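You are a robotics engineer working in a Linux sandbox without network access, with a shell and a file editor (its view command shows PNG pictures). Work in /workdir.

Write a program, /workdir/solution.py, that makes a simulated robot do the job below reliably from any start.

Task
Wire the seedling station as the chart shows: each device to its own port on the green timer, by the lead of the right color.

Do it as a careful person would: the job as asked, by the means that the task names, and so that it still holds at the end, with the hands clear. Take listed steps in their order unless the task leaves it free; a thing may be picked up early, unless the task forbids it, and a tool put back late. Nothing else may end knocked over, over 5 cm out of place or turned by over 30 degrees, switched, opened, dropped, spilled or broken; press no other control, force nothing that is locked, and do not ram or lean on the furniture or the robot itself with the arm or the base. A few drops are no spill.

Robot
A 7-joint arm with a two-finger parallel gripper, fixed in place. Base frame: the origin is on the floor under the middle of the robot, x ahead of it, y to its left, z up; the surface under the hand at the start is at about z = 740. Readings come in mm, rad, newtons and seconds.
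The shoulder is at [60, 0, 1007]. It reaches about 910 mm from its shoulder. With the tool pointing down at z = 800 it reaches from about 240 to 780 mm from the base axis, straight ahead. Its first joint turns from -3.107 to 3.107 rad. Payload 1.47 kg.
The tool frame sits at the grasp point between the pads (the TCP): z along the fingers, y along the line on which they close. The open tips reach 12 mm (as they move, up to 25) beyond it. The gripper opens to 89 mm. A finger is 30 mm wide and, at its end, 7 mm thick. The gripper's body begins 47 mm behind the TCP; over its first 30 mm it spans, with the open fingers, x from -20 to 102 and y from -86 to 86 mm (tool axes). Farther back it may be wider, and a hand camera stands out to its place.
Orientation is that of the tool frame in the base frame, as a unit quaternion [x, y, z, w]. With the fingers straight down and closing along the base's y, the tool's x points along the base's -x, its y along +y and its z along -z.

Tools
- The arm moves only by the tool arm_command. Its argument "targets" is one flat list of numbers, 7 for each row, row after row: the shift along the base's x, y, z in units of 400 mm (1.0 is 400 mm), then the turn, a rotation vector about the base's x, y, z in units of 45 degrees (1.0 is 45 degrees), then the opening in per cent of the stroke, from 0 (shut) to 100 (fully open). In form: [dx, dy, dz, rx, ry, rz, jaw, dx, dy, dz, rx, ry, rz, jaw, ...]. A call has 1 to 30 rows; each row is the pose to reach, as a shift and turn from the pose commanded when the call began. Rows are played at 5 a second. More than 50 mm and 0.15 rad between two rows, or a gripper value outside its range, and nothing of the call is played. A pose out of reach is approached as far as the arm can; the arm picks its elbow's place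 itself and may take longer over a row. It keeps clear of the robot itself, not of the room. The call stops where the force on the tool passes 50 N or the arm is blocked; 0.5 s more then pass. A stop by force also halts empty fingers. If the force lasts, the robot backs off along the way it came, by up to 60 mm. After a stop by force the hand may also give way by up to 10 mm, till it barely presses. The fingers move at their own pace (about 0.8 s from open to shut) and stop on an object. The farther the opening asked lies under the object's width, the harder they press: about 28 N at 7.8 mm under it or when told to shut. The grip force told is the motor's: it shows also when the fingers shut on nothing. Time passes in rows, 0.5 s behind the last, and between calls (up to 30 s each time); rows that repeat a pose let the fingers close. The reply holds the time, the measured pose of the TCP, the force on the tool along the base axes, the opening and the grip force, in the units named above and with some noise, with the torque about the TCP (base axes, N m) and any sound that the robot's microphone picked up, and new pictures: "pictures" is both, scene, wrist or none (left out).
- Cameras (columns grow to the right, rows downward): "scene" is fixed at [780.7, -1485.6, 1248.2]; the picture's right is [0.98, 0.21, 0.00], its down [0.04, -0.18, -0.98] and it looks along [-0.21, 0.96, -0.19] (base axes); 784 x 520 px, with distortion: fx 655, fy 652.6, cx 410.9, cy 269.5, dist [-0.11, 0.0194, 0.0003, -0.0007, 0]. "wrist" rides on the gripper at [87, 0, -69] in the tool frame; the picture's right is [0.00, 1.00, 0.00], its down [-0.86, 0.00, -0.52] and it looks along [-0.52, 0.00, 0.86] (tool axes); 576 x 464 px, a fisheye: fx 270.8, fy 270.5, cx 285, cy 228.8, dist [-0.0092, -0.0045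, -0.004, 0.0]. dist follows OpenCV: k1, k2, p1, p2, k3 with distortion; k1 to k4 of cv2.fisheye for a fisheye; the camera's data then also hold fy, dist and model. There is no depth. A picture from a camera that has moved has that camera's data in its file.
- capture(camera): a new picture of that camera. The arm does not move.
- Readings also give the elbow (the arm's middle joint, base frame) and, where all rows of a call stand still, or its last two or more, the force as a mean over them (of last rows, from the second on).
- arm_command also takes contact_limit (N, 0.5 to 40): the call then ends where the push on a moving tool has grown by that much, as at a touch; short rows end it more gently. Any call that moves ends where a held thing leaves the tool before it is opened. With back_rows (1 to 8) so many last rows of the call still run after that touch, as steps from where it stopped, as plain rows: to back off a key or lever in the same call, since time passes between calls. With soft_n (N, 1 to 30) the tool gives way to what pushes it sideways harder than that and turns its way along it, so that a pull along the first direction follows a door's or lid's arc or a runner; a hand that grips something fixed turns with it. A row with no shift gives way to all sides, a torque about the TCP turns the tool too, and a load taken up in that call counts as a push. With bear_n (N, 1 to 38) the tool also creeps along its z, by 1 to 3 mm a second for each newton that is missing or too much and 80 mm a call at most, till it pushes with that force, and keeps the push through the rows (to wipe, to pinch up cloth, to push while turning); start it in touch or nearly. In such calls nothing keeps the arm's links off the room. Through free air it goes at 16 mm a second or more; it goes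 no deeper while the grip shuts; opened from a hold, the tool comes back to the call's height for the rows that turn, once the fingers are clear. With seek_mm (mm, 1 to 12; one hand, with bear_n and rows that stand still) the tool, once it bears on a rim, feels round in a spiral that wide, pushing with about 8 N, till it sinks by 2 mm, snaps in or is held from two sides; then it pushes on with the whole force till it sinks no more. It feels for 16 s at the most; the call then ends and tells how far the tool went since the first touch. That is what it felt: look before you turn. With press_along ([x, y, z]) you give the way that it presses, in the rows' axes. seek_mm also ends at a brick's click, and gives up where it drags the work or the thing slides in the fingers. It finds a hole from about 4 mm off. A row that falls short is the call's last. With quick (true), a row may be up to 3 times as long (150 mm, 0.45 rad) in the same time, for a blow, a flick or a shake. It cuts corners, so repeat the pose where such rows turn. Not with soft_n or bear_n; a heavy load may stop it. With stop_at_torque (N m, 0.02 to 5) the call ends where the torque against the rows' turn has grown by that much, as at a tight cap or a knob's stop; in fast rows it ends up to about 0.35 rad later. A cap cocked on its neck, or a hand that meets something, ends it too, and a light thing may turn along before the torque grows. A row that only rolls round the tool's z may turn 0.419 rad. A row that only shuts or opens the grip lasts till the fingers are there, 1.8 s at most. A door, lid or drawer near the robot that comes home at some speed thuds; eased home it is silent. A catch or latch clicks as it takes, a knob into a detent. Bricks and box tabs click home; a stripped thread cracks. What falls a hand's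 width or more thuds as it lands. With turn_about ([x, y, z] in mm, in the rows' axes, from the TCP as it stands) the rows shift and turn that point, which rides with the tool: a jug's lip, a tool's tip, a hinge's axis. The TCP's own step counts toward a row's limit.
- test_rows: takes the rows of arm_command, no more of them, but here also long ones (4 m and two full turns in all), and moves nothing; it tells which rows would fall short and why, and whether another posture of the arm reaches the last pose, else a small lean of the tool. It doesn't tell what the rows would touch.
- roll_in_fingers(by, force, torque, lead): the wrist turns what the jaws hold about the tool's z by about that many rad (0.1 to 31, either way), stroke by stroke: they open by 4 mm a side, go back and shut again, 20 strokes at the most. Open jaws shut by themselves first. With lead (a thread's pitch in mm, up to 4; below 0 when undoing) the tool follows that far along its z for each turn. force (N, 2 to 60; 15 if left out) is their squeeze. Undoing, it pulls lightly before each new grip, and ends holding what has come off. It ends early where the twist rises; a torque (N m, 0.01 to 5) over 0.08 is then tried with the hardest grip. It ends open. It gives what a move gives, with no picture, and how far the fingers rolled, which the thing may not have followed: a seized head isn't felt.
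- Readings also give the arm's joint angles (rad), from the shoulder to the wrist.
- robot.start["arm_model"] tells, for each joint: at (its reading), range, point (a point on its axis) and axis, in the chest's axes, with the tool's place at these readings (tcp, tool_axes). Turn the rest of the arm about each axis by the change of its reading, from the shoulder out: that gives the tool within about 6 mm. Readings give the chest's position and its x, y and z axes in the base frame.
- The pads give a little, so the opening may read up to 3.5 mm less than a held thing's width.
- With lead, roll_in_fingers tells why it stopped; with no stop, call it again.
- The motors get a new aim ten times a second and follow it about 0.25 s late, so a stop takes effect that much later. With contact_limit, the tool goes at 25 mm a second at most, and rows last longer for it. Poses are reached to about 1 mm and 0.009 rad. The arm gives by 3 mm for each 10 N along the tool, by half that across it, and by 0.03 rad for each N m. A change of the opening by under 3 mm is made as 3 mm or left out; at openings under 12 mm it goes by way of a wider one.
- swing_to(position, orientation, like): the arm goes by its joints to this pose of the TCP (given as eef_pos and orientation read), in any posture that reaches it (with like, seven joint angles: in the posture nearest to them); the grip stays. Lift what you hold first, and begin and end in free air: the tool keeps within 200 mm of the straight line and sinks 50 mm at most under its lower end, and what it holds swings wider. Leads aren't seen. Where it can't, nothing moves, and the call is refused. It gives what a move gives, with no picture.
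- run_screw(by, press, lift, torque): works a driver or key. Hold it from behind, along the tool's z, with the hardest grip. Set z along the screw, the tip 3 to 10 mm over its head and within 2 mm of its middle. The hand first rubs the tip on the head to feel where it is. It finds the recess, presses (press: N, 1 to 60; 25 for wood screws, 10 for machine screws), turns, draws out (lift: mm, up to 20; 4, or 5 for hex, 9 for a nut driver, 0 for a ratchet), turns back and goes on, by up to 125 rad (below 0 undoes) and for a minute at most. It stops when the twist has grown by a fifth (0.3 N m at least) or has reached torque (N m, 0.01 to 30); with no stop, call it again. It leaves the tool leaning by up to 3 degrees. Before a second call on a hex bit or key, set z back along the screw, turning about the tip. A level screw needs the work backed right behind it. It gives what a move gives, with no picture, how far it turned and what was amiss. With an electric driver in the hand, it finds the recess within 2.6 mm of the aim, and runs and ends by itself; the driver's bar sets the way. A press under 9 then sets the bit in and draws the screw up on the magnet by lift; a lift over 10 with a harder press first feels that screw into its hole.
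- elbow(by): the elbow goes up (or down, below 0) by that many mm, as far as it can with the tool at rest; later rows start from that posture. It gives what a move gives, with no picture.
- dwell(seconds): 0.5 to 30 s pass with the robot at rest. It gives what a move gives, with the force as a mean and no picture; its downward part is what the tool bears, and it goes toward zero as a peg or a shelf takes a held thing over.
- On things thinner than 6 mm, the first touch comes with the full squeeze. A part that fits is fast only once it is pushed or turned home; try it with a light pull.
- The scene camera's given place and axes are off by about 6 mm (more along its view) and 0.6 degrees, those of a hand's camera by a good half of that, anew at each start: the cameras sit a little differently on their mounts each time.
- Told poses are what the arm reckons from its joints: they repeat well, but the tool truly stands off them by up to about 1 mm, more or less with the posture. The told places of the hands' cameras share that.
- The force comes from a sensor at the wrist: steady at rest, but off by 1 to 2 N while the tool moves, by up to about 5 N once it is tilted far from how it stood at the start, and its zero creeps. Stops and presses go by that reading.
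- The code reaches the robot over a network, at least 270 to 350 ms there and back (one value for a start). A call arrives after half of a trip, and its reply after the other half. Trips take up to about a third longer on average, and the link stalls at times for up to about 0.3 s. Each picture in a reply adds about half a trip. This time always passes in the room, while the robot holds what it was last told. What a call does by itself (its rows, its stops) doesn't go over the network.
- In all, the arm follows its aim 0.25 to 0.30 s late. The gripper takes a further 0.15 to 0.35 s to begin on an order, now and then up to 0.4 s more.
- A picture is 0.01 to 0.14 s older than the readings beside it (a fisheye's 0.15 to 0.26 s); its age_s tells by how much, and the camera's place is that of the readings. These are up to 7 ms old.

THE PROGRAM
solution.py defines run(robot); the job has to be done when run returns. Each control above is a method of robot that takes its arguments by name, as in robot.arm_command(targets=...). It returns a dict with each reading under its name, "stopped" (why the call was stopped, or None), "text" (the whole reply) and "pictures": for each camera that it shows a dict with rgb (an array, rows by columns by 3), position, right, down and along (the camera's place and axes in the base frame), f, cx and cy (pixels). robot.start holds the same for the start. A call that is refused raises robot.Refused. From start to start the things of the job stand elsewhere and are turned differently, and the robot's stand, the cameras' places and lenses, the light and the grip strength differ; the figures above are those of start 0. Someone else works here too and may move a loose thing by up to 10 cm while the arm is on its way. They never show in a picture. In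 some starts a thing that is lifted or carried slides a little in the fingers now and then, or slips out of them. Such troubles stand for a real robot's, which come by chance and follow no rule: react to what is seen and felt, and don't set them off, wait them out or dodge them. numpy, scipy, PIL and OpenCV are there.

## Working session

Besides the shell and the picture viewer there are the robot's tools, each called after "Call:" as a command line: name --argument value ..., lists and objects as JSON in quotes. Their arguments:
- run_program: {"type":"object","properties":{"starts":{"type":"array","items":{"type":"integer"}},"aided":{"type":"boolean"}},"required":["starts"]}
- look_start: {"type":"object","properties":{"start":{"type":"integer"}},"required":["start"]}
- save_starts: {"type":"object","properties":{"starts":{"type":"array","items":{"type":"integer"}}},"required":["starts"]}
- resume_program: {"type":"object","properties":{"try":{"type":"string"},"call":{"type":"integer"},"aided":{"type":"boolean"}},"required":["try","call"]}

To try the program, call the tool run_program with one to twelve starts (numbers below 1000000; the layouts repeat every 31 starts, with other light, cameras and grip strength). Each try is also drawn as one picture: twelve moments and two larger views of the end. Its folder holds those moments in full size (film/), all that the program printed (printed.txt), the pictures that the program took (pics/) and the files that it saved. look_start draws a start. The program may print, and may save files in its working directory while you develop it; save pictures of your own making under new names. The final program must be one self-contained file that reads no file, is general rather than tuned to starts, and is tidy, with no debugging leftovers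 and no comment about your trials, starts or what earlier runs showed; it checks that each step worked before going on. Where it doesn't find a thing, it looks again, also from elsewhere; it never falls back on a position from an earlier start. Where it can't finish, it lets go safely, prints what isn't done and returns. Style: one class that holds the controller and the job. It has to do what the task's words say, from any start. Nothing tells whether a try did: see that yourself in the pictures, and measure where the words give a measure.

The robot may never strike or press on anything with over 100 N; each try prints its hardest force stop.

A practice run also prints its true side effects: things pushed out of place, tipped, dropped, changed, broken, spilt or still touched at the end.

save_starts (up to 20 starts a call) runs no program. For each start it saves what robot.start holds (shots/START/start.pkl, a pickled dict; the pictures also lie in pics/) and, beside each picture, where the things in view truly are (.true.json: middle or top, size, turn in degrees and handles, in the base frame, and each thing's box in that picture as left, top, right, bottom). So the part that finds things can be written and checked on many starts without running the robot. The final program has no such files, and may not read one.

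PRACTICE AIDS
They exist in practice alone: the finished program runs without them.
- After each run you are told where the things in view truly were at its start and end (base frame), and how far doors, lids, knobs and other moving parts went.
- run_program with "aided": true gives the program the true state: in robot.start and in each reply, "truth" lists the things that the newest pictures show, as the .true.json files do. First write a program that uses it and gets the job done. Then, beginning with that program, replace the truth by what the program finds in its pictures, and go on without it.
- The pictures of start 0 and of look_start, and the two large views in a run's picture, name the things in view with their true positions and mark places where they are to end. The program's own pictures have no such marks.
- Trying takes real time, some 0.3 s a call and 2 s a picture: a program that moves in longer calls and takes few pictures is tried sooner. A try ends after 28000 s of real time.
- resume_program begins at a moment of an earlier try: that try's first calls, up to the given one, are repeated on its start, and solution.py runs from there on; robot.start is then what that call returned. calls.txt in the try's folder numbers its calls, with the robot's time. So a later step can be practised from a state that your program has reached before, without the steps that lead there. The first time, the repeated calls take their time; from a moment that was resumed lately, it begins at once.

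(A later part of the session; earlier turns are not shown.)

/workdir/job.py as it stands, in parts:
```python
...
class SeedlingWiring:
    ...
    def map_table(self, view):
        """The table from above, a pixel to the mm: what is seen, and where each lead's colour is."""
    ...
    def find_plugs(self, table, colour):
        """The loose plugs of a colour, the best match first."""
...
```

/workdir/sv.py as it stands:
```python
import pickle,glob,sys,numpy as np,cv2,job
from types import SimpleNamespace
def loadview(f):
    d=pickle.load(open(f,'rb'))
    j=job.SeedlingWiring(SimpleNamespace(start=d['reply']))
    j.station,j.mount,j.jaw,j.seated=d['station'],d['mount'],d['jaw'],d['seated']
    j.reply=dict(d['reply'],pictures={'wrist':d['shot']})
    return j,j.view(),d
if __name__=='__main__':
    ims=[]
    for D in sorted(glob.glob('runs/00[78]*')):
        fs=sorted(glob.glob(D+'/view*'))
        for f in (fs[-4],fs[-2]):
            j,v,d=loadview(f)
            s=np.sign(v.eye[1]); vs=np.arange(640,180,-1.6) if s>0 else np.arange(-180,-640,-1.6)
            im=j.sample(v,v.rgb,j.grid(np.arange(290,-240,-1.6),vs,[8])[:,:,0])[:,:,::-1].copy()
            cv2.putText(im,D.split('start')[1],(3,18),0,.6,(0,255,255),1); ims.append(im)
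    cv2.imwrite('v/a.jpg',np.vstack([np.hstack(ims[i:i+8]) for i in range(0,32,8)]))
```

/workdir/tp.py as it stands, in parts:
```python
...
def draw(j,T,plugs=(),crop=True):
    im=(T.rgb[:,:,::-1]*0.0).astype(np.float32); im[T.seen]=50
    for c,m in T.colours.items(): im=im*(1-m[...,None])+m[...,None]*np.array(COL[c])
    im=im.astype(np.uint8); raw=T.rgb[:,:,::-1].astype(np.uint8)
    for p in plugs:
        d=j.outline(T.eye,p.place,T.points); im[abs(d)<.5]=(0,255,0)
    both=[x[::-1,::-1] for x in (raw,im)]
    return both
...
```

```bash
cd /workdir && sed -n '/<< find_station/,$p' runs/009_start0/log.txt | cut -c1-330
```

```text
<< find_station True
  #7 arm_ t=26.2 at=[0.5, -419.5, 189.8, -12.9, -0.0] F=[0.4, -0.3, 0.0] w=88.9 q3/7=-0.297,2.67 PIC TRUE r[101,-312,8]/3/90 r[104,-360,8]/3/90 b[67,-458,8]/29/90 b[90,-500,8]/29/90 w[88,463,8]/6/90
GRIP ['red', 'blue', 'yellow', 'white'] -> ('blue', 'direct', [62.6, -461.5, 8.2, 28.4, 10.0], 32.0, 'cost 1.65', 'plug', [67.9, -458.6, 28.4], 'm 0.82 s 0.33') cpu 0.5
  #8 arm_ t=30.2 at=[63.1, -462.4, 68.4, 28.5, 9.9] F=[0.2, -0.1, -0.4] w=32.4 q3/7=-0.086,1.852 PIC TRUE r[101,-312,8]/3/90 r[104,-360,8]/3/90 b[67,-458,8]/29/90 b[90,-500,8]/29/90 w[88,463,8]/6/90
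GRIP ['red', 'blue', 'yellow', 'white'] -> ('blue', 'direct', [63.5, -462.1, 8.2, 29.1, 10.0], 32.0, 'cost 0.66', 'plug', [68.8, -459.2, 29.1], 'm 0.85 s 0.25') cpu 0.8
>> take
  #9 arm_ t=33.0 at=[63.0, -461.4, 32.1, 28.9, 9.9] F=[-0.1, 0.1, 0.0] w=32.4 q3/7=-0.079,1.829  
  #10 arm_ t=35.3 at=[63.6, -461.9, 8.1, 28.9, 10.0] F=[-0.1, 0.2, 0.1] w=32.4 q3/7=-0.075,1.82  
  #11 arm_ t=36.8 at=[63.5, -462.1, 8.3, 29.3, 9.9] F=[-0.1, -0.1, 0.2] w=15.8 q3/7=-0.073,1.812  
<< take True
>> plug_in
  #12 arm_ t=61.8 at=[-46.8, -158.0, 69.5, 0.2, 10.2] F=[-0.2, -0.1, -0.1] w=15.8 q3/7=0.117,2.897  
  #13 arm_ t=64.1 at=[-47.1, -157.4, 40.6, -0.4, 9.8] F=[0.1, 0.1, -0.1] w=15.8 q3/7=0.112,2.909  
  #14 arm_ t=65.8 at=[-47.0, -157.3, 40.8, 0.1, 9.8] F=[-0.2, -0.0, 0.0] w=15.8 q3/7=0.115,2.897 PIC TRUE r[101,-312,8]/3/90 r[104,-360,8]/3/90 b[-42,-157,40]/-0/92 b[-46,-403,9]/-45/88 w[88,463,8]/6/90
>> push_home
  #15 arm_ t=68.5 at=[-29.9, -156.8, 40.0, 0.1, 9.9] F=[0.4, 0.4, -0.2] w=15.8 q3/7=0.11,2.918  stopped in row 9: the force on the tool changed by as much as was asked; the commanded pose now lies on the row's line, as far along as the tool got
  #16 arm_ t=69.9 at=[-30.1, -156.8, 40.0, 0.1, 9.9] F=[0.2, 0.4, -0.1] w=15.8 q3/7=0.11,2.918  
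  #17 arm_ t=71.4 at=[-29.4, -156.9, 40.0, 0.1, 9.7] F=[-3.1, 0.7, 1.6] w=15.8 q3/7=0.108,2.918  
  #18 arm_ t=72.9 at=[-28.5, -156.8, 40.1, 0.1, 9.5] F=[-4.9, 0.4, 1.7] w=15.8 q3/7=0.108,2.922  
  #19 arm_ t=74.5 at=[-27.5, -156.8, 40.5, -0.1, 9.4] F=[-7.0, 0.1, -0.1] w=15.8 q3/7=0.103,2.934  
  #20 arm_ t=76.0 at=[-26.8, -156.5, 40.2, -0.3, 9.6] F=[-9.9, 0.2, 1.1] w=15.8 q3/7=0.103,2.936  
  #21 arm_ t=77.5 at=[-25.8, -156.8, 40.1, -0.1, 9.6] F=[-12.7, -0.1, 1.1] w=15.8 q3/7=0.105,2.929  
  #22 arm_ t=79.0 at=[-25.1, -156.9, 40.0, 0.1, 9.8] F=[-15.6, -0.3, 0.9] w=15.8 q3/7=0.106,2.925  
  #23 arm_ t=80.6 at=[-25.0, -156.7, 40.2, 0.1, 9.5] F=[-18.5, -0.0, 1.0] w=15.8 q3/7=0.105,2.927  
  #24 arm_ t=82.2 at=[-21.1, -156.9, 40.2, -0.1, 9.5] F=[-15.1, -0.2, -2.1] w=15.8 q3/7=0.103,2.932  heard: snap
  #25 arm_ t=84.0 at=[-21.1, -156.9, 40.0, -0.1, 9.9] F=[-0.3, 0.0, -0.2] w=15.8 q3/7=0.099,2.939  
<< push_home True
  #26 arm_ t=85.8 at=[-21.1, -157.4, 40.0, -0.0, 9.9] F=[0.2, -0.1, 0.0] w=28.1 q3/7=0.103,2.925  
  #27 arm_ t=87.2 at=[-22.1, -157.2, 100.3, -0.0, 9.9] F=[-0.1, 0.3, 0.0] w=28.1 q3/7=0.106,2.916  
<< plug_in True
  #28 arm_ t=90.3 at=[0.5, -419.6, 189.5, -13.0, 0.0] F=[0.0, -0.1, 0.3] w=88.9 q3/7=-0.089,2.731 PIC TRUE r[101,-312,8]/3/90 r[104,-360,8]/3/90 b[-16,-157,39]/-0/92 b[-47,-403,9]/-46/88 w[88,463,8]/6/90
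GRIP ['blue'] -> ('blue', 'direct', [-50.3, -399.2, 8.2, 312.9, 10.0], 32.0, 'cost 1.57', 'plug', [-46.2, -403.6, 312.9], 'm 0.83 s 0.40') cpu 0.1
  #29 arm_ t=94.8 at=[-50.1, -399.1, 68.4, -47.1, 10.0] F=[-0.2, -0.3, 0.0] w=32.0 q3/7=-0.679,3.061 PIC TRUE r[101,-312,8]/3/90 r[104,-360,8]/3/90 b[-16,-157,39]/-0/92 b[-47,-403,9]/-46/88 w[88,463,8]/6/90
GRIP ['blue'] -> ('blue', 'direct', [-50.5, -398.7, 8.2, 314.5, 10.0], 32.0, 'cost 0.67', 'plug', [-46.3, -403.0, 314.5], 'm 0.84 s 0.24') cpu 0.4
>> take
  #30 arm_ t=96.9 at=[-50.8, -398.7, 31.9, -45.7, 10.0] F=[-0.2, 0.4, 0.1] w=32.0 q3/7=-0.656,2.939  
  #31 arm_ t=99.2 at=[-49.9, -399.1, 8.1, -45.3, 10.0] F=[0.1, 0.4, 0.2] w=32.0 q3/7=-0.602,2.894  
  #32 arm_ t=101.1 at=[-50.1, -399.1, 8.1, -45.3, 10.0] F=[0.0, 0.4, 0.1] w=15.8 q3/7=-0.602,2.894  
<< take True
>> plug_in
  #33 arm_ t=125.5 at=[-46.9, -25.9, 40.3, -0.2, 10.1] F=[0.1, -0.0, 0.1] w=15.8 q3/7=-1.232,2.616  
  #34 arm_ t=127.1 at=[-46.9, -25.9, 40.1, -0.2, 10.1] F=[0.1, -0.0, 0.0] w=15.8 q3/7=-1.232,2.615 PIC TRUE r[101,-312,8]/3/90 r[104,-360,8]/3/90 b[-16,-157,39]/-0/91 b[-42,-26,41]/-0/88 w[88,463,8]/6/90 w[90,417,8]/5/90
>> push_home
  #35 arm_ t=130.0 at=[-30.3, -26.0, 40.4, 0.4, 9.8] F=[0.1, 0.7, 1.5] w=15.8 q3/7=-1.18,2.599  stopped in row 9: the force on the tool changed by as much as was asked; the commanded pose now lies on the row's line, as far along as the tool got
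  #36 arm_ t=131.3 at=[-30.5, -26.1, 40.4, 0.4, 9.8] F=[0.3, 0.7, 1.9] w=15.8 q3/7=-1.18,2.599  
  #37 arm_ t=132.8 at=[-28.8, -25.8, 40.8, 0.1, 9.7] F=[-1.8, 1.2, -1.3] w=15.8 q3/7=-1.178,2.608  
  #38 arm_ t=134.3 at=[-27.3, -25.7, 40.8, -0.1, 9.6] F=[-5.5, 1.3, -0.8] w=15.8 q3/7=-1.175,2.611  
  #39 arm_ t=135.9 at=[-26.6, -25.6, 40.5, -0.0, 10.0] F=[-8.0, 0.4, -0.1] w=15.8 q3/7=-1.171,2.608  
  #40 arm_ t=137.4 at=[-25.5, -25.7, 40.5, -0.1, 9.8] F=[-11.7, 0.6, 0.4] w=15.8 q3/7=-1.168,2.609  
  #41 arm_ t=139.0 at=[-23.3, -25.5, 40.6, -0.1, 9.7] F=[-10.7, -0.0, -1.7] w=15.8 q3/7=-1.164,2.613  
  #42 arm_ t=140.5 at=[-21.4, -25.6, 40.6, -0.1, 9.6] F=[-11.1, 0.5, -1.7] w=15.8 q3/7=-1.157,2.611  heard: snap
  #43 arm_ t=142.1 at=[-21.4, -25.6, 40.4, 0.1, 9.9] F=[-0.9, 0.9, -0.7] w=15.8 q3/7=-1.157,2.606  
<< push_home True
  #44 arm_ t=143.8 at=[-21.4, -25.6, 40.4, 0.1, 9.9] F=[0.1, 0.3, 0.4] w=28.1 q3/7=-1.157,2.606  
  #45 arm_ t=145.2 at=[-21.4, -25.7, 100.6, 0.1, 9.9] F=[0.1, 0.2, 0.1] w=28.1 q3/7=-1.431,2.73  
<< plug_in True
  #46 arm_ t=148.9 at=[-0.5, -419.6, 189.7, -13.2, 0.1] F=[0.2, -0.3, 0.2] w=88.9 q3/7=-1.075,2.391 PIC TRUE r[101,-312,8]/3/90 r[104,-360,8]/3/90 b[-16,-157,40]/-1/91 b[-16,-26,41]/-0/88 w[88,463,8]/6/90
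GRIP ['red', 'yellow', 'white'] -> ('red', 'direct', [96.7, -360.8, 8.2, 2.1, 10.0], 32.0, 'cost 2.50', 'plug', [102.7, -360.5, 2.1], 'm 0.84 s 0.29') cpu 0.2
  #47 arm_ t=152.2 at=[97.2, -361.2, 68.0, 2.2, 9.7] F=[0.2, -0.2, -0.4] w=31.7 q3/7=-0.862,2.154 PIC TRUE r[101,-312,8]/3/90 r[104,-360,8]/3/90 b[-16,-157,40]/-1/91 b[-16,-26,41]/-0/88 w[88,463,8]/6/90
GRIP ['red', 'yellow', 'white'] -> ('red', 'direct', [96.7, -359.9, 8.2, 2.2, 10.0], 32.0, 'cost 1.62', 'plug', [102.7, -359.7, 2.2], 'm 0.85 s 0.28') cpu 0.2
>> take
  #48 arm_ t=154.2 at=[96.4, -360.1, 32.7, 2.1, 10.2] F=[0.1, 0.1, 0.1] w=31.7 q3/7=-0.815,2.122  
  #49 arm_ t=156.6 at=[97.1, -359.6, 8.1, 2.1, 10.2] F=[0.1, 0.1, 0.2] w=31.7 q3/7=-0.812,2.096  
  #50 arm_ t=158.1 at=[96.9, -359.7, 8.3, 2.1, 10.2] F=[0.0, -0.1, 0.1] w=15.8 q3/7=-0.808,2.096  
<< take True
>> plug_in
  #51 arm_ t=184.2 at=[-46.9, -78.4, 54.6, 0.3, 10.0] F=[-0.1, -0.2, 0.1] w=15.8 q3/7=-1.333,2.484  
  #52 arm_ t=185.7 at=[-47.5, -77.2, 40.9, -0.2, 10.0] F=[0.1, -0.0, 0.0] w=15.8 q3/7=-1.257,2.461  
  #53 arm_ t=187.4 at=[-47.1, -78.8, 39.5, -0.2, 10.4] F=[0.0, 0.1, -0.3] w=15.8 q3/7=-1.246,2.445 PIC TRUE r[99,-311,8]/-8/90 r[-40,-79,39]/-0/90 b[-16,-157,40]/-1/91 b[-16,-26,41]/-0/89 w[88,463,8]/6/90
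>> push_home
  #54 arm_ t=190.2 at=[-31.5, -77.8, 40.3, 0.3, 10.0] F=[-0.1, -0.4, -0.3] w=15.8 q3/7=-1.204,2.452  stopped in row 8: the force on the tool changed by as much as was asked; the commanded pose now lies on the row's line, as far along as the tool got
  #55 arm_ t=191.5 at=[-31.7, -77.8, 40.1, 0.3, 10.2] F=[-0.2, -0.1, -0.4] w=15.8 q3/7=-1.201,2.442  
  #56 arm_ t=193.0 at=[-31.3, -77.5, 40.3, -0.2, 9.8] F=[-4.2, -0.1, 0.5] w=15.8 q3/7=-1.203,2.459  
  #57 arm_ t=194.5 at=[-30.6, -77.6, 40.6, -0.2, 9.8] F=[-6.1, 0.3, -0.9] w=15.8 q3/7=-1.204,2.464  
  #58 arm_ t=196.0 at=[-29.8, -77.9, 40.4, 0.4, 10.0] F=[-10.2, 1.1, 1.3] w=15.8 q3/7=-1.196,2.447  
  #59 arm_ t=197.5 at=[-28.8, -77.9, 40.3, -0.2, 10.0] F=[-12.1, 0.2, 0.2] w=15.8 q3/7=-1.196,2.459  
  #60 arm_ t=199.0 at=[-28.4, -78.0, 40.5, -0.1, 9.7] F=[-16.6, 1.3, 0.6] w=15.8 q3/7=-1.194,2.461  
  #61 arm_ t=200.6 at=[-27.5, -77.7, 40.7, -0.2, 9.7] F=[-19.4, 0.1, -0.5] w=15.8 q3/7=-1.192,2.461  
  #62 arm_ t=202.0 at=[-27.0, -77.9, 40.5, 0.2, 9.9] F=[-23.1, 0.4, -0.3] w=15.8 q3/7=-1.189,2.454  
  #63 arm_ t=203.6 at=[-23.1, -77.6, 40.4, -0.0, 10.1] F=[-18.7, -0.2, -2.9] w=15.8 q3/7=-1.178,2.456  heard: snap
  #64 arm_ t=205.3 at=[-23.1, -77.6, 40.4, 0.1, 9.9] F=[0.3, -0.7, -3.1] w=15.8 q3/7=-1.18,2.461  
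<< push_home True
  #65 arm_ t=207.1 at=[-23.1, -77.7, 41.6, -0.0, 9.9] F=[0.3, 0.1, -0.3] w=28.1 q3/7=-1.185,2.463  
  #66 arm_ t=208.4 at=[-23.2, -77.6, 100.9, -0.1, 10.4] F=[0.1, -0.1, 0.0] w=28.1 q3/7=-1.464,2.58  
<< plug_in True
  #67 arm_ t=211.9 at=[-0.1, -420.2, 189.7, -12.8, -0.4] F=[0.3, -0.3, 0.2] w=88.9 q3/7=-1.093,2.381 PIC TRUE r[98,-311,8]/-7/90 r[-16,-77,40]/-0/90 b[-16,-157,40]/-1/91 b[-16,-26,40]/-0/89 w[88,463,8]/6/90
GRIP ['red'] -> None cpu 0.2
  #68 arm_ t=215.5 at=[-60.0, -179.3, 170.6, 7.8, -0.1] F=[-0.4, 0.4, 0.3] w=88.9 q3/7=-1.677,2.41 PIC TRUE r[98,-311,8]/-7/90 r[-16,-77,40]/-0/90 b[-16,-157,40]/-1/91 b[-16,-26,40]/-0/89 w[88,463,8]/6/90 w[90,417,8]/5/90
GRIP ['red'] -> None cpu 0.3
  #69 arm_ t=219.8 at=[-59.7, 180.4, 170.0, 51.9, 0.1] F=[0.1, 0.5, 0.2] w=88.9 q3/7=-1.269,2.429 PIC TRUE r[98,-311,8]/-7/90 r[-16,-77,40]/-0/90 y[110,333,8]/-21/90 b[-16,-157,40]/-1/91 b[-16,-26,40]/-0/89 w[88,463,8]/6/90 w[90,417,8]/5/90
GRIP ['red'] -> None cpu 0.0
  #70 arm_ t=227.1 at=[-34.8, 310.9, 181.6, -112.0, 0.1] F=[0.1, -0.4, 0.1] w=88.9 q3/7=-0.468,-0.639  
  #71 arm_ t=232.6 at=[-17.9, 402.8, 190.2, 382.5, -0.1] F=[0.1, -0.0, 0.2] w=88.9 q3/7=-0.014,-2.758 PIC TRUE r[98,-311,8]/-7/90 r[-16,-77,40]/-0/90 y[110,333,8]/-21/90 y[93,289,8]/-28/90 b[-16,-157,40]/-1/91 b[-16,-26,40]/-0/89 w[88,463,8]/6/90 w[90,417,8]/5/90
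GRIP ['red'] -> None cpu 0.0
  #72 arm_ t=240.2 at=[-105.1, 58.0, 110.2, 219.1, -0.1] F=[0.4, 0.3, -0.1] w=88.9 q3/7=-0.463,-0.332  
  #73 arm_ t=247.1 at=[-104.7, -355.2, 109.7, 382.8, 0.2] F=[0.4, -0.3, -0.1] w=88.9 q3/7=-0.901,1.911  
  #74 arm_ t=250.8 at=[67.2, -422.9, 210.2, -9.8, -0.1] F=[0.5, -0.0, 0.2] w=88.9 q3/7=-0.77,2.532 PIC TRUE r[98,-311,8]/-7/90 r[-16,-77,40]/-0/90 b[-16,-157,40]/-1/91 b[-16,-26,40]/-0/89 w[88,463,8]/6/90
GRIP ['red'] -> None cpu 0.1
  #75 arm_ t=258.3 at=[-105.2, -121.4, 109.8, 139.1, -0.3] F=[0.2, 0.2, 0.3] w=88.9 q3/7=-0.686,0.691  
  #76 arm_ t=265.2 at=[-104.1, 269.6, 110.1, -27.0, 0.5] F=[0.4, 0.1, 0.1] w=88.9 q3/7=-0.25,-2.009  
  #77 arm_ t=269.1 at=[7.4, 362.0, 209.6, 378.9, -0.1] F=[0.4, -0.1, 0.6] w=88.9 q3/7=-0.12,-2.798 PIC TRUE r[98,-311,8]/-7/90 r[-16,-77,40]/-0/90 y[110,333,8]/-21/90 y[93,289,8]/-28/90 b[-16,-157,40]/-1/91 b[-16,-26,40]/-0/89 w[88,463,8]/6/90 w[90,417,8]/5/90
GRIP ['red'] -> None cpu 0.0
  #78 arm_ t=276.6 at=[-51.2, -19.5, 180.1, 540.3, -0.4] F=[0.4, 0.1, 0.3] w=88.9 q3/7=-0.63,0.136  
  #79 arm_ t=283.5 at=[-109.8, -399.3, 150.7, 341.8, -0.0] F=[0.2, 0.2, 0.2] w=88.9 q3/7=-1.054,2.503  
  #80 arm_ t=284.8 at=[-110.5, -400.4, 149.5, -18.1, 0.4] F=[0.4, -0.3, 0.2] w=88.9 q3/7=-1.059,2.508 PIC TRUE r[98,-311,8]/-7/90 r[-16,-77,40]/-0/90 b[-16,-157,40]/-1/91 b[-16,-26,40]/-0/89 w[88,463,8]/6/90
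GRIP ['red'] -> None cpu 0.2
  #81 arm_ t=292.4 at=[-109.8, -13.9, 149.3, -181.4, -0.0] F=[0.3, 0.1, 0.1] w=88.9 q3/7=-0.806,0.377  
  #82 arm_ t=299.3 at=[-109.6, 387.0, 150.6, 21.6, 0.1] F=[0.3, -0.1, 0.1] w=88.9 q3/7=-0.431,-2.787  
  #83 arm_ t=301.0 at=[-110.3, 399.5, 149.4, 388.7, -0.0] F=[0.1, -0.3, -0.1] w=88.9 q3/7=-0.391,-2.894 PIC TRUE r[98,-311,8]/-7/90 r[-16,-77,40]/-0/90 y[93,289,8]/-28/90 b[-16,-157,40]/-1/91 b[-16,-26,40]/-0/89 w[88,463,8]/6/90 w[90,417,8]/5/90
GRIP ['red'] -> None cpu 0.0
  #84 arm_ t=305.4 at=[-90.2, -40.2, 130.4, 342.6, -0.0] F=[0.6, -0.5, 0.1] w=88.9 q3/7=-0.853,-2.641 PIC TRUE r[98,-311,8]/-7/90 r[-16,-77,40]/-0/90 b[-16,-157,40]/-1/91 b[-16,-26,40]/-0/89 w[88,463,8]/6/90 w[90,417,8]/5/90
GRIP ['red'] -> None cpu 0.1
  #85 arm_ t=308.2 at=[-90.4, 40.7, 130.0, 353.3, -0.1] F=[0.4, 0.3, 0.2] w=88.9 q3/7=-0.759,-2.7 PIC TRUE r[98,-311,8]/-7/90 r[-16,-77,40]/-0/90 b[-16,-157,40]/-1/91 b[-16,-26,40]/-0/89 w[88,463,8]/6/90 w[90,417,8]/5/90
GRIP ['red'] -> None cpu 0.1
  #86 arm_ t=315.8 at=[-57.8, 118.1, 136.4, 517.2, 0.2] F=[0.4, 0.2, 0.2] w=88.9 q3/7=-0.724,0.712  
  #87 arm_ t=320.6 at=[-40.3, 159.2, 139.8, 49.1, -0.2] F=[0.3, -0.4, 0.0] w=88.9 q3/7=-0.984,2.498 PIC TRUE r[98,-311,8]/-7/90 r[-16,-77,40]/-0/90 y[110,333,8]/-21/90 b[-16,-157,40]/-1/91 b[-16,-26,40]/-0/89 w[88,463,8]/6/90 w[90,417,8]/5/90
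  #88 arm_ t=323.2 at=[-40.2, 0.0, 140.0, 31.0, 0.1] F=[0.4, -0.6, 0.1] w=88.9 q3/7=-1.243,2.602 PIC TRUE r[98,-311,8]/-7/90 r[-16,-77,40]/-0/90 b[-16,-157,40]/-1/91 b[-16,-26,40]/-0/89 w[88,463,8]/6/90 w[90,417,8]/5/90
  #89 arm_ t=325.9 at=[-39.7, -160.0, 140.1, 10.9, -0.2] F=[0.2, -0.5, 0.1] w=88.9 q3/7=-1.304,2.56 PIC TRUE r[98,-311,8]/-7/90 r[-16,-77,40]/-0/90 b[-16,-157,40]/-1/91 b[-16,-26,40]/-0/89 w[88,463,8]/6/90
{'soil probe': 'blue', 'timer PROBE': 'blue', 'timer HEAT': 'red'}
```

View /workdir/runs/009_start1/film.png

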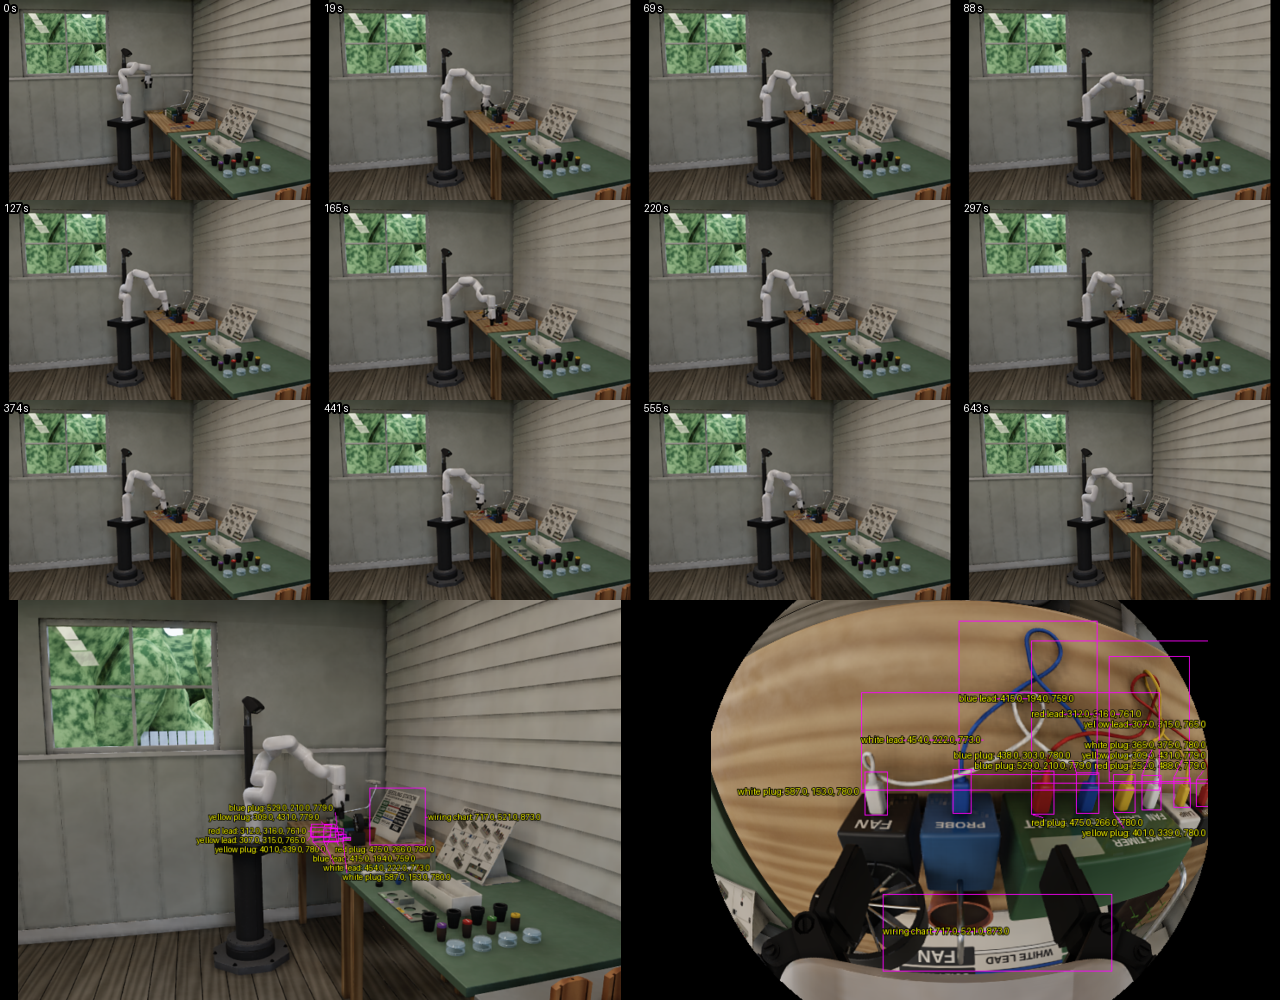

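```bash
cd /workdir && cat > show.py <<'E'
import sys,numpy as np,cv2
from sv import loadview
from tp import draw
ims=[]
for f in sys.argv[1:]:
    j,v,d=loadview(f); T=j.map_table(v)
    P=[p for c in j.CHART for p in j.find_plugs(T,c)]
    c=int(np.clip(j.BENCH[3]-v.eye[1],280,j.BENCH[3]-j.BENCH[2]-280))
    a,b=[x[:,c-280:c+280] for x in draw(j,T,P)]
    w=cv2.resize(v.rgb[::-1,::-1,::-1],(614,495))
    im=np.hstack([w,a,b]).copy(); cv2.putText(im,f[5:],(3,18),0,.6,(0,255,255),1); ims.append(im)
cv2.imwrite('v/a.jpg',np.vstack(ims))
E
cat > br.sh <<'E'
# brief log
for d in "$@"; do echo "== $d"; sed -n '/<< find_station/,$p' $d/log.txt | awk '/^  #/{last=$1" "$3; if($0~/stopped|out of reach|heard/ && $0!~/heard: snap/ && !inpush) {s=$0; sub(/q3.7=[^ ]*/,"",s); sub(/TRUE.*/,"",s); print substr(s,1,190)}; next} /^>> push_home/{inpush=1} /^<< push_home/{inpush=0} /^>>/{next} /^<< (take|push_home) True/{next} /^<< set_down/{next} {sub(/cpu.*/,""); gsub(/\047/,""); print last, substr($0,1,170)}'; done
E
python show.py runs/009_start0/view_067.pkl; sh br.sh runs/009_start4 runs/009_start1 runs/009_start14
```

```text
== runs/009_start4
 << find_station True
#7 t=26.2 GRIP [red, blue, yellow, white] -> (blue, direct, [1.8, -438.1, 8.2, 337.8, 10.0], 32.0, cost 1.47, plug, [7.4, -440.4, 337.8], m 0.83 s 0.37) 
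#8 t=29.5 GRIP [red, blue, yellow, white] -> (blue, direct, [1.1, -438.0, 8.2, 337.4, 10.0], 32.0, cost 0.67, plug, [6.7, -440.3, 337.4], m 0.83 s 0.26) 
#25 t=79.5 << plug_in True
#26 t=82.7 GRIP [blue] -> (blue, direct, [-108.6, -253.2, 8.2, 247.9, 10.0], 32.0, cost 2.83, plug, [-110.8, -258.7, 247.9], m 0.84 s 0.39) 
#28 t=95.2 GRIP [blue] -> (blue, direct, [-109.0, -251.2, 8.2, 247.8, 10.0], 32.0, cost 1.65, plug, [-111.3, -256.7, 247.8], m 0.82 s 0.25) 
#45 t=137.6 << plug_in True
#48 t=153.7 GRIP [red, yellow, white] -> None 
#49 t=157.5 GRIP [red, yellow, white] -> None 
#50 t=161.8 GRIP [red, yellow, white] -> (white, direct, [-17.6, 385.3, 8.2, 5.6, 10.0], 25.0, cost 2.71, plug, [-11.6, 385.9, 5.6], m 0.77 s 0.23) 
#52 t=174.6 GRIP [red, yellow, white] -> (white, direct, [-18.4, 385.9, 8.2, 0.3, 10.0], 32.0, cost 0.63, plug, [-12.4, 385.9, 0.3], m 0.89 s 0.26) 
#71 t=228.5 << plug_in True
#72 t=231.8 GRIP [white] -> (white, handle, [-83.1, 322.8, 4.5, 38.4, 0.0], 22.0, cost 5.40, plug, [-11.8, 336.4, -2.6], m 0.69 s 0.30) 
#73 t=236.5 GRIP [white] -> None 
#74 t=239.9 GRIP [white] -> (white, handle, [-83.7, 322.2, 4.5, 38.8, 0.0], 22.0, cost 5.52, plug, [-10.5, 336.7, -0.1], m 0.76 s 0.13) 
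#75 t=243.4 GRIP [white] -> None 
#76 t=248.2 GRIP [white] -> None 
#78 t=261.3 GRIP [white] -> None 
#81 t=279.1 GRIP [white] -> (white, handle, [-83.2, 321.8, 4.5, 38.6, 0.0], 22.0, cost 5.41, plug, [-11.5, 336.4, -0.9], m 0.68 s 0.17) 
#82 t=282.4 GRIP [white] -> None 
#85 t=300.2 GRIP [white] -> None 
#88 t=315.8 GRIP [white] -> (white, handle, [-83.9, 321.4, 4.5, 37.4, 0.0], 22.0, cost 5.38, plug, [-11.6, 336.3, -2.7], m 0.73 s 0.31) 
#89 t=318.9 GRIP [white] -> None 
#92 t=335.4 GRIP [white] -> None 
#93 t=339.9 GRIP [white] -> None 
#94 t=342.5 GRIP [white] -> (white, direct, [-210.5, 224.8, 8.2, 166.5, 10.0], 32.0, cost 2.94, plug, [-216.3, 226.2, 166.5], m 0.52 s 0.27) 
#95 t=350.3 GRIP [white] -> None 
#98 t=361.4 {soil probe: blue, timer PROBE: blue, timer FAN: white}
== runs/009_start1
 << find_station True
#7 t=27.2 GRIP [red, blue, yellow, white] -> (blue, direct, [59.8, -448.7, 8.2, 2.9, 10.0], 32.0, cost 1.58, plug, [65.8, -448.4, 2.9], m 0.83 s 0.32) 
#8 t=30.6 GRIP [red, blue, yellow, white] -> (blue, direct, [59.5, -448.5, 8.2, 4.4, 10.0], 32.0, cost 0.64, plug, [65.4, -448.0, 4.4], m 0.85 s 0.27) 
#25 t=84.5 << plug_in True
#26 t=87.7 GRIP [blue] -> (blue, direct, [-63.5, -385.2, 8.2, 310.1, 10.0], 32.0, cost 1.62, plug, [-59.6, -389.8, 310.1], m 0.82 s 0.42) 
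#27 t=91.0 GRIP [blue] -> (blue, direct, [-64.5, -384.4, 8.2, 309.4, 10.0], 32.0, cost 0.71, plug, [-60.7, -389.1, 309.4], m 0.84 s 0.24) 
#45 t=143.0 << plug_in True
#46 t=146.7 GRIP [red, yellow, white] -> (red, handle, [-14.4, -354.1, 4.5, 9.1, 0.0], 22.0, cost 7.87, plug, [162.9, -352.5, 344.5], m 0.82 s 0.28) 
#47 t=150.2 GRIP [red, yellow, white] -> (red, handle, [-14.6, -354.1, 4.5, 9.5, 0.0], 22.0, cost 6.85, plug, [158.2, -348.6, 182.5], m 0.67 s 0.17) 
  #49 arm_ t=155.0 at=[-14.4, -354.4, 4.6, 9.6, 0.0] F=[0.1, 0.1, 0.4] w=21.6   stopped in row 8: the force on the tool changed by as much as was asked; the commanded pose now lies on the ro
#51 t=158.1 DRAG [-100.0, -450.0, 30.0, 9.6, 0.3] 
#55 t=170.4 << draw_out True
#56 t=173.2 GRIP [red, yellow, white] -> (red, direct, [68.0, -399.9, 8.2, 13.0, 10.0], 32.0, cost 1.68, plug, [73.9, -398.6, 13.0], m 0.82 s 0.32) 
#57 t=176.9 GRIP [red, yellow, white] -> (red, direct, [68.0, -399.7, 8.2, 12.2, 10.0], 32.0, cost 0.71, plug, [73.8, -398.5, 12.2], m 0.84 s 0.28) 
#76 t=234.0 << plug_in True
#77 t=237.5 GRIP [red] -> (red, direct, [-13.7, -343.2, 8.2, 308.9, 10.0], 32.0, cost 2.94, plug, [-9.9, -347.9, 308.9], m 0.81 s 0.40) 
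#79 t=250.5 GRIP [red] -> (red, direct, [-14.4, -342.6, 8.2, 307.3, 10.0], 32.0, cost 1.80, plug, [-10.8, -347.4, 307.3], m 0.83 s 0.25) 
#97 t=312.8 << plug_in True
#98 t=315.5 GRIP [white, yellow] -> (white, direct, [145.2, 349.2, 8.2, 325.3, 10.0], 32.0, cost 1.80, plug, [150.2, 345.8, 325.3], m 0.85 s 0.22) 
#99 t=320.7 GRIP [white, yellow] -> (white, direct, [145.2, 348.7, 8.2, 326.1, 10.0], 32.0, cost 0.81, plug, [150.2, 345.4, 326.1], m 0.83 s 0.26) 
#117 t=378.6 << plug_in True
#118 t=382.0 GRIP [white] -> (white, handle, [28.7, 349.7, 4.5, 344.3, 0.0], 22.0, cost 5.64, plug, [90.5, 319.9, 332.5], m 0.78 s 0.27) 
#119 t=385.6 GRIP [white] -> (white, direct, [85.3, 323.1, 8.2, 336.0, 10.0], 25.0, cost 3.88, plug, [90.8, 320.7, 336.0], m 0.77 s 0.19) 
#120 t=388.3 GRIP [white] -> (white, handle, [26.8, 350.4, 4.5, 345.3, 0.0], 22.0, cost 5.56, plug, [89.9, 320.4, 334.5], m 0.80 s 0.24) 
#121 t=391.2 GRIP [white] -> (white, handle, [27.4, 350.8, 4.5, 345.7, 0.0], 22.0, cost 4.70, plug, [90.2, 322.1, 343.6], m 0.73 s 0.08) 
  #123 arm_ t=396.0 at=[27.7, 350.7, 4.3, 345.9, 0.3] F=[-0.4, -0.1, 0.2] w=21.6   stopped in row 8: the force on the tool changed by as much as was asked; the commanded pose now lies on the
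#125 t=399.4 DRAG [-150.0, 275.0, 30.0, 345.9, 0.3] 
#129 t=414.3 << draw_out True
#130 t=416.8 GRIP [white] -> (white, direct, [-90.0, 283.3, 8.2, 3.5, 10.0], 32.0, cost 1.82, plug, [-84.0, 283.7, 3.5], m 0.82 s 0.36) 
#131 t=420.5 GRIP [white] -> (white, direct, [-90.4, 282.7, 8.2, 5.0, 10.0], 32.0, cost 0.84, plug, [-84.4, 283.3, 5.0], m 0.84 s 0.26) 
#152 t=485.2 << plug_in True
#155 t=501.4 GRIP [yellow] -> (yellow, handle, [-69.7, 378.5, 4.5, 321.8, 0.0], 22.0, cost 5.33, plug, [-9.8, 328.9, 361.4], m 0.64 s 0.02) 
#156 t=505.7 GRIP [yellow] -> (yellow, handle, [-69.3, 377.7, 4.5, 321.1, 0.0], 22.0, cost 4.35, plug, [-10.9, 331.1, 349.5], m 0.68 s 0.07) 
  #158 arm_ t=510.6 at=[-69.3, 377.9, 4.3, 321.5, -0.1] F=[-0.3, -0.3, 0.2] w=22.0   stopped in row 8: the force on the tool changed by as much as was asked; the commanded pose now lies on t
#160 t=513.3 DRAG [-100.0, 425.0, 30.0, 321.5, 0.1] 
#164 t=522.1 << draw_out True
#165 t=525.5 GRIP [yellow] -> (yellow, direct, [-30.7, 383.0, 8.2, 329.3, 10.0], 32.0, cost 1.59, plug, [-25.5, 379.9, 329.3], m 0.82 s 0.37) 
#166 t=529.3 GRIP [yellow] -> (yellow, direct, [-31.4, 383.8, 8.2, 330.5, 10.0], 32.0, cost 0.81, plug, [-26.2, 380.8, 330.5], m 0.80 s 0.25) 
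#182 t=574.2 << plug_in True
#183 t=577.3 GRIP [yellow] -> (yellow, direct, [-111.0, 268.8, 8.2, 78.2, 10.0], 32.0, cost 2.42, plug, [-109.8, 274.7, 78.2], m 0.80 s 0.37) 
#185 t=589.5 GRIP [yellow] -> (yellow, direct, [-112.0, 270.3, 8.2, 77.7, 10.0], 32.0, cost 1.00, plug, [-110.8, 276.1, 77.7], m 0.84 s 0.27) 
#201 t=634.1 << plug_in True
#204 t=642.6 {soil probe: blue, timer PROBE: blue, timer HEAT: red, heat mat: red, timer FAN: white, fan: white, grow lamp: yellow, timer LAMP: yellow}
== runs/009_start14
 << find_station True
#7 t=25.9 GRIP [red, blue, yellow, white] -> (blue, direct, [17.9, -442.5, 9.4, 6.6, 15.0], 32.0, cost 2.01, plug, [23.9, -441.8, 6.6], m 0.84 s 0.34) 
#8 t=30.3 GRIP [red, blue, yellow, white] -> (blue, direct, [18.6, -442.1, 9.4, 7.0, 15.0], 32.0, cost 1.11, plug, [24.5, -441.4, 7.0], m 0.85 s 0.24) 
#25 t=80.2 << plug_in True
#26 t=83.0 GRIP [blue] -> (blue, direct, [-77.2, -391.6, 8.2, 312.8, 10.0], 32.0, cost 1.55, plug, [-73.2, -396.0, 312.8], m 0.83 s 0.41) 
#27 t=86.0 GRIP [blue] -> (blue, direct, [-77.6, -390.8, 8.2, 312.9, 10.0], 32.0, cost 0.66, plug, [-73.5, -395.2, 312.9], m 0.84 s 0.26) 
#43 t=133.0 << plug_in True
#44 t=136.5 GRIP [red, yellow, white] -> (red, handle, [-41.4, -326.5, 4.5, 353.4, 0.0], 22.0, cost 6.88, plug, [82.7, -359.4, 335.1], m 0.80 s 0.30) 
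#45 t=140.5 GRIP [red, yellow, white] -> (red, handle, [-41.6, -325.7, 4.5, 353.5, 0.0], 22.0, cost 5.95, plug, [81.9, -358.0, 335.9], m 0.76 s 0.05) 
  #47 arm_ t=145.2 at=[-41.4, -325.3, 4.1, -6.3, -0.0] F=[-0.3, 0.0, 0.4] w=22.4   stopped in row 8: the force on the tool changed by as much as was asked; the commanded pose now lies on the
#49 t=147.7 DRAG [-100.0, -400.0, 30.0, -6.3, -0.0] 
#53 t=158.4 << draw_out True
#54 t=160.6 GRIP [red, yellow, white] -> (red, direct, [31.9, -398.7, 8.2, 346.0, 10.0], 32.0, cost 1.61, plug, [37.7, -400.1, 346.0], m 0.84 s 0.35) 
#55 t=164.8 GRIP [red, yellow, white] -> (red, direct, [32.3, -398.5, 8.2, 346.2, 10.0], 32.0, cost 0.72, plug, [38.1, -400.0, 346.2], m 0.85 s 0.28) 
#74 t=219.2 << plug_in True
#75 t=222.5 GRIP [red] -> (red, handle, [-69.2, -241.0, 4.5, 320.7, 0.0], 22.0, cost 7.43, plug, [55.8, -324.3, 317.5], m 0.81 s 0.36) 
#76 t=226.0 GRIP [red] -> (red, handle, [-68.7, -239.2, 4.5, 321.1, 0.0], 22.0, cost 6.46, plug, [56.9, -323.4, 318.2], m 0.79 s 0.13) 
  #78 arm_ t=230.6 at=[-67.9, -239.8, 4.5, -38.9, 0.1] F=[-0.4, 0.4, 0.7] w=21.2   stopped in row 8: the force on the tool changed by as much as was asked; the commanded pose now lies on the
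#80 t=233.1 DRAG [-175.0, -175.0, 30.0, -39.1, -0.1] 
#84 t=245.2 << draw_out True
#85 t=247.8 GRIP [red] -> (red, handle, [-107.8, -181.5, 4.5, 318.6, 0.0], 22.0, cost 6.22, plug, [-47.4, -261.9, 296.8], m 0.83 s 0.34) 
#86 t=251.9 GRIP [red] -> (red, handle, [-107.9, -181.5, 4.5, 318.2, 0.0], 22.0, cost 5.32, plug, [-47.4, -259.6, 300.6], m 0.69 s 0.05) 
  #88 arm_ t=256.5 at=[-107.7, -181.7, 4.4, -41.6, 0.0] F=[-0.2, 0.1, 0.6] w=22.4   stopped in row 8: the force on the tool changed by as much as was asked; the commanded pose now lies on th
#90 t=259.0 DRAG [-150.0, -150.0, 30.0, -42.0, 0.0] 
#94 t=267.3 << draw_out True
#95 t=269.9 GRIP [red] -> (red, direct, [-87.0, -225.8, 8.2, 293.3, 10.0], 32.0, cost 2.17, plug, [-84.7, -231.3, 293.3], m 0.83 s 0.37) 
#97 t=282.9 GRIP [red] -> (red, direct, [-87.8, -225.1, 8.2, 293.0, 10.0], 32.0, cost 1.14, plug, [-85.4, -230.6, 293.0], m 0.82 s 0.27) 
#116 t=336.9 << plug_in True
#117 t=339.6 GRIP [white, yellow] -> (white, direct, [21.9, 437.7, 8.2, 7.5, 10.0], 32.0, cost 1.39, plug, [27.8, 438.5, 7.5], m 0.85 s 0.30) 
#118 t=342.7 GRIP [white, yellow] -> (white, direct, [21.6, 438.1, 8.2, 8.5, 10.0], 32.0, cost 0.54, plug, [27.5, 439.0, 8.5], m 0.86 s 0.28) 
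#136 t=396.7 << plug_in True
  #137 arm_ t=398.9 at=[-10.3, 261.7, 153.9, 366.5, 4.8] F=[0.1, -0.1, 0.0] w=88.4  PIC out of reach, approached as far as the arm can: row 6 (row 6: joint 1 at its end (1 is at the shoulder
#138 t=400.3 GRIP [white] -> (white, direct, [-9.4, 383.7, 8.2, 29.7, 10.0], 32.0, cost 1.67, plug, [-4.2, 386.6, 29.7], m 0.85 s 0.25) 
  #139 arm_ t=402.7 at=[-10.4, 261.4, 153.9, 366.5, 4.8] F=[0.1, 0.1, -0.1] w=32.0  PIC out of reach, approached as far as the arm can: row 2 (row 2: joint 1 at its end (1 is at the shoulder
#140 t=404.1 GRIP [white] -> (white, direct, [-9.5, 383.9, 8.2, 29.7, 10.0], 32.0, cost 1.66, plug, [-4.3, 386.8, 29.7], m 0.86 s 0.27) 
  #141 arm_ t=405.9 at=[-9.8, 263.1, 153.2, 367.0, 5.0] F=[-0.1, -0.1, 0.3] w=32.0  PIC out of reach, approached as far as the arm can: row 2 (row 2: joint 1 at its end (1 is at the shoulder
#142 t=407.3 GRIP [white] -> (white, direct, [-9.5, 383.6, 8.2, 29.7, 10.0], 32.0, cost 1.66, plug, [-4.2, 386.6, 29.7], m 0.85 s 0.24) 
  #143 arm_ t=409.2 at=[-8.9, 262.8, 153.4, 367.0, 5.4] F=[0.1, -0.1, 0.2] w=32.0  PIC out of reach, approached as far as the arm can: row 2 (row 2: joint 1 at its end (1 is at the shoulder)
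#144 t=410.6 GRIP [white] -> (white, direct, [-9.4, 383.9, 8.2, 29.9, 10.0], 32.0, cost 1.69, plug, [-4.2, 386.8, 29.9], m 0.84 s 0.22) 
  #145 arm_ t=412.5 at=[-8.9, 263.9, 153.4, 367.0, 5.5] F=[0.1, -0.1, 0.3] w=32.0  PIC out of reach, approached as far as the arm can: row 2 (row 2: joint 1 at its end (1 is at the shoulder)
#146 t=413.9 GRIP [white] -> (white, direct, [-9.4, 383.8, 8.2, 30.2, 10.0], 32.0, cost 1.67, plug, [-4.3, 386.8, 30.2], m 0.85 s 0.25) 
  #147 arm_ t=415.7 at=[-7.3, 263.4, 153.4, 366.9, 5.9] F=[-0.1, 0.0, 0.5] w=32.0  PIC out of reach, approached as far as the arm can: row 2 (row 2: joint 1 at its end (1 is at the shoulder)
#148 t=417.2 GRIP [white] -> (white, direct, [-9.5, 383.9, 8.2, 29.8, 10.0], 32.0, cost 1.68, plug, [-4.3, 386.9, 29.8], m 0.85 s 0.24) 
#149 t=420.8 GRIP [white] -> (white, direct, [-10.0, 383.4, 8.2, 29.8, 10.0], 32.0, cost 1.84, plug, [-4.8, 386.4, 29.8], m 0.85 s 0.25) 
#150 t=426.2 GRIP [white] -> (white, direct, [-10.7, 383.7, 8.2, 29.7, 10.0], 32.0, cost 0.75, plug, [-5.5, 386.7, 29.7], m 0.84 s 0.22) 
#170 t=493.9 << plug_in True
#173 t=509.9 GRIP [yellow] -> (yellow, direct, [98.9, 365.0, 8.2, 3.4, 10.0], 32.0, cost 1.74, plug, [104.9, 365.4, 3.4], m 0.84 s 0.32) 
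#174 t=513.0 GRIP [yellow] -> (yellow, direct, [99.6, 365.6, 8.2, 4.6, 10.0], 32.0, cost 0.77, plug, [105.6, 366.1, 4.6], m 0.85 s 0.28) 
#191 t=562.2 << plug_in True
#192 t=565.3 GRIP [yellow] -> (yellow, direct, [82.7, 329.1, 8.2, 18.5, 10.0], 32.0, cost 2.37, plug, [88.4, 331.0, 18.5], m 0.80 s 0.33) 
#193 t=568.4 GRIP [yellow] -> (yellow, direct, [83.1, 329.5, 8.2, 18.0, 10.0], 32.0, cost 1.26, plug, [88.8, 331.3, 18.0], m 0.83 s 0.26) 
#211 t=621.5 << plug_in True
#215 t=640.1 {soil probe: blue, timer PROBE: blue, timer HEAT: red, heat mat: red, timer FAN: white, fan: white, grow lamp: yellow, timer LAMP: yellow}
```

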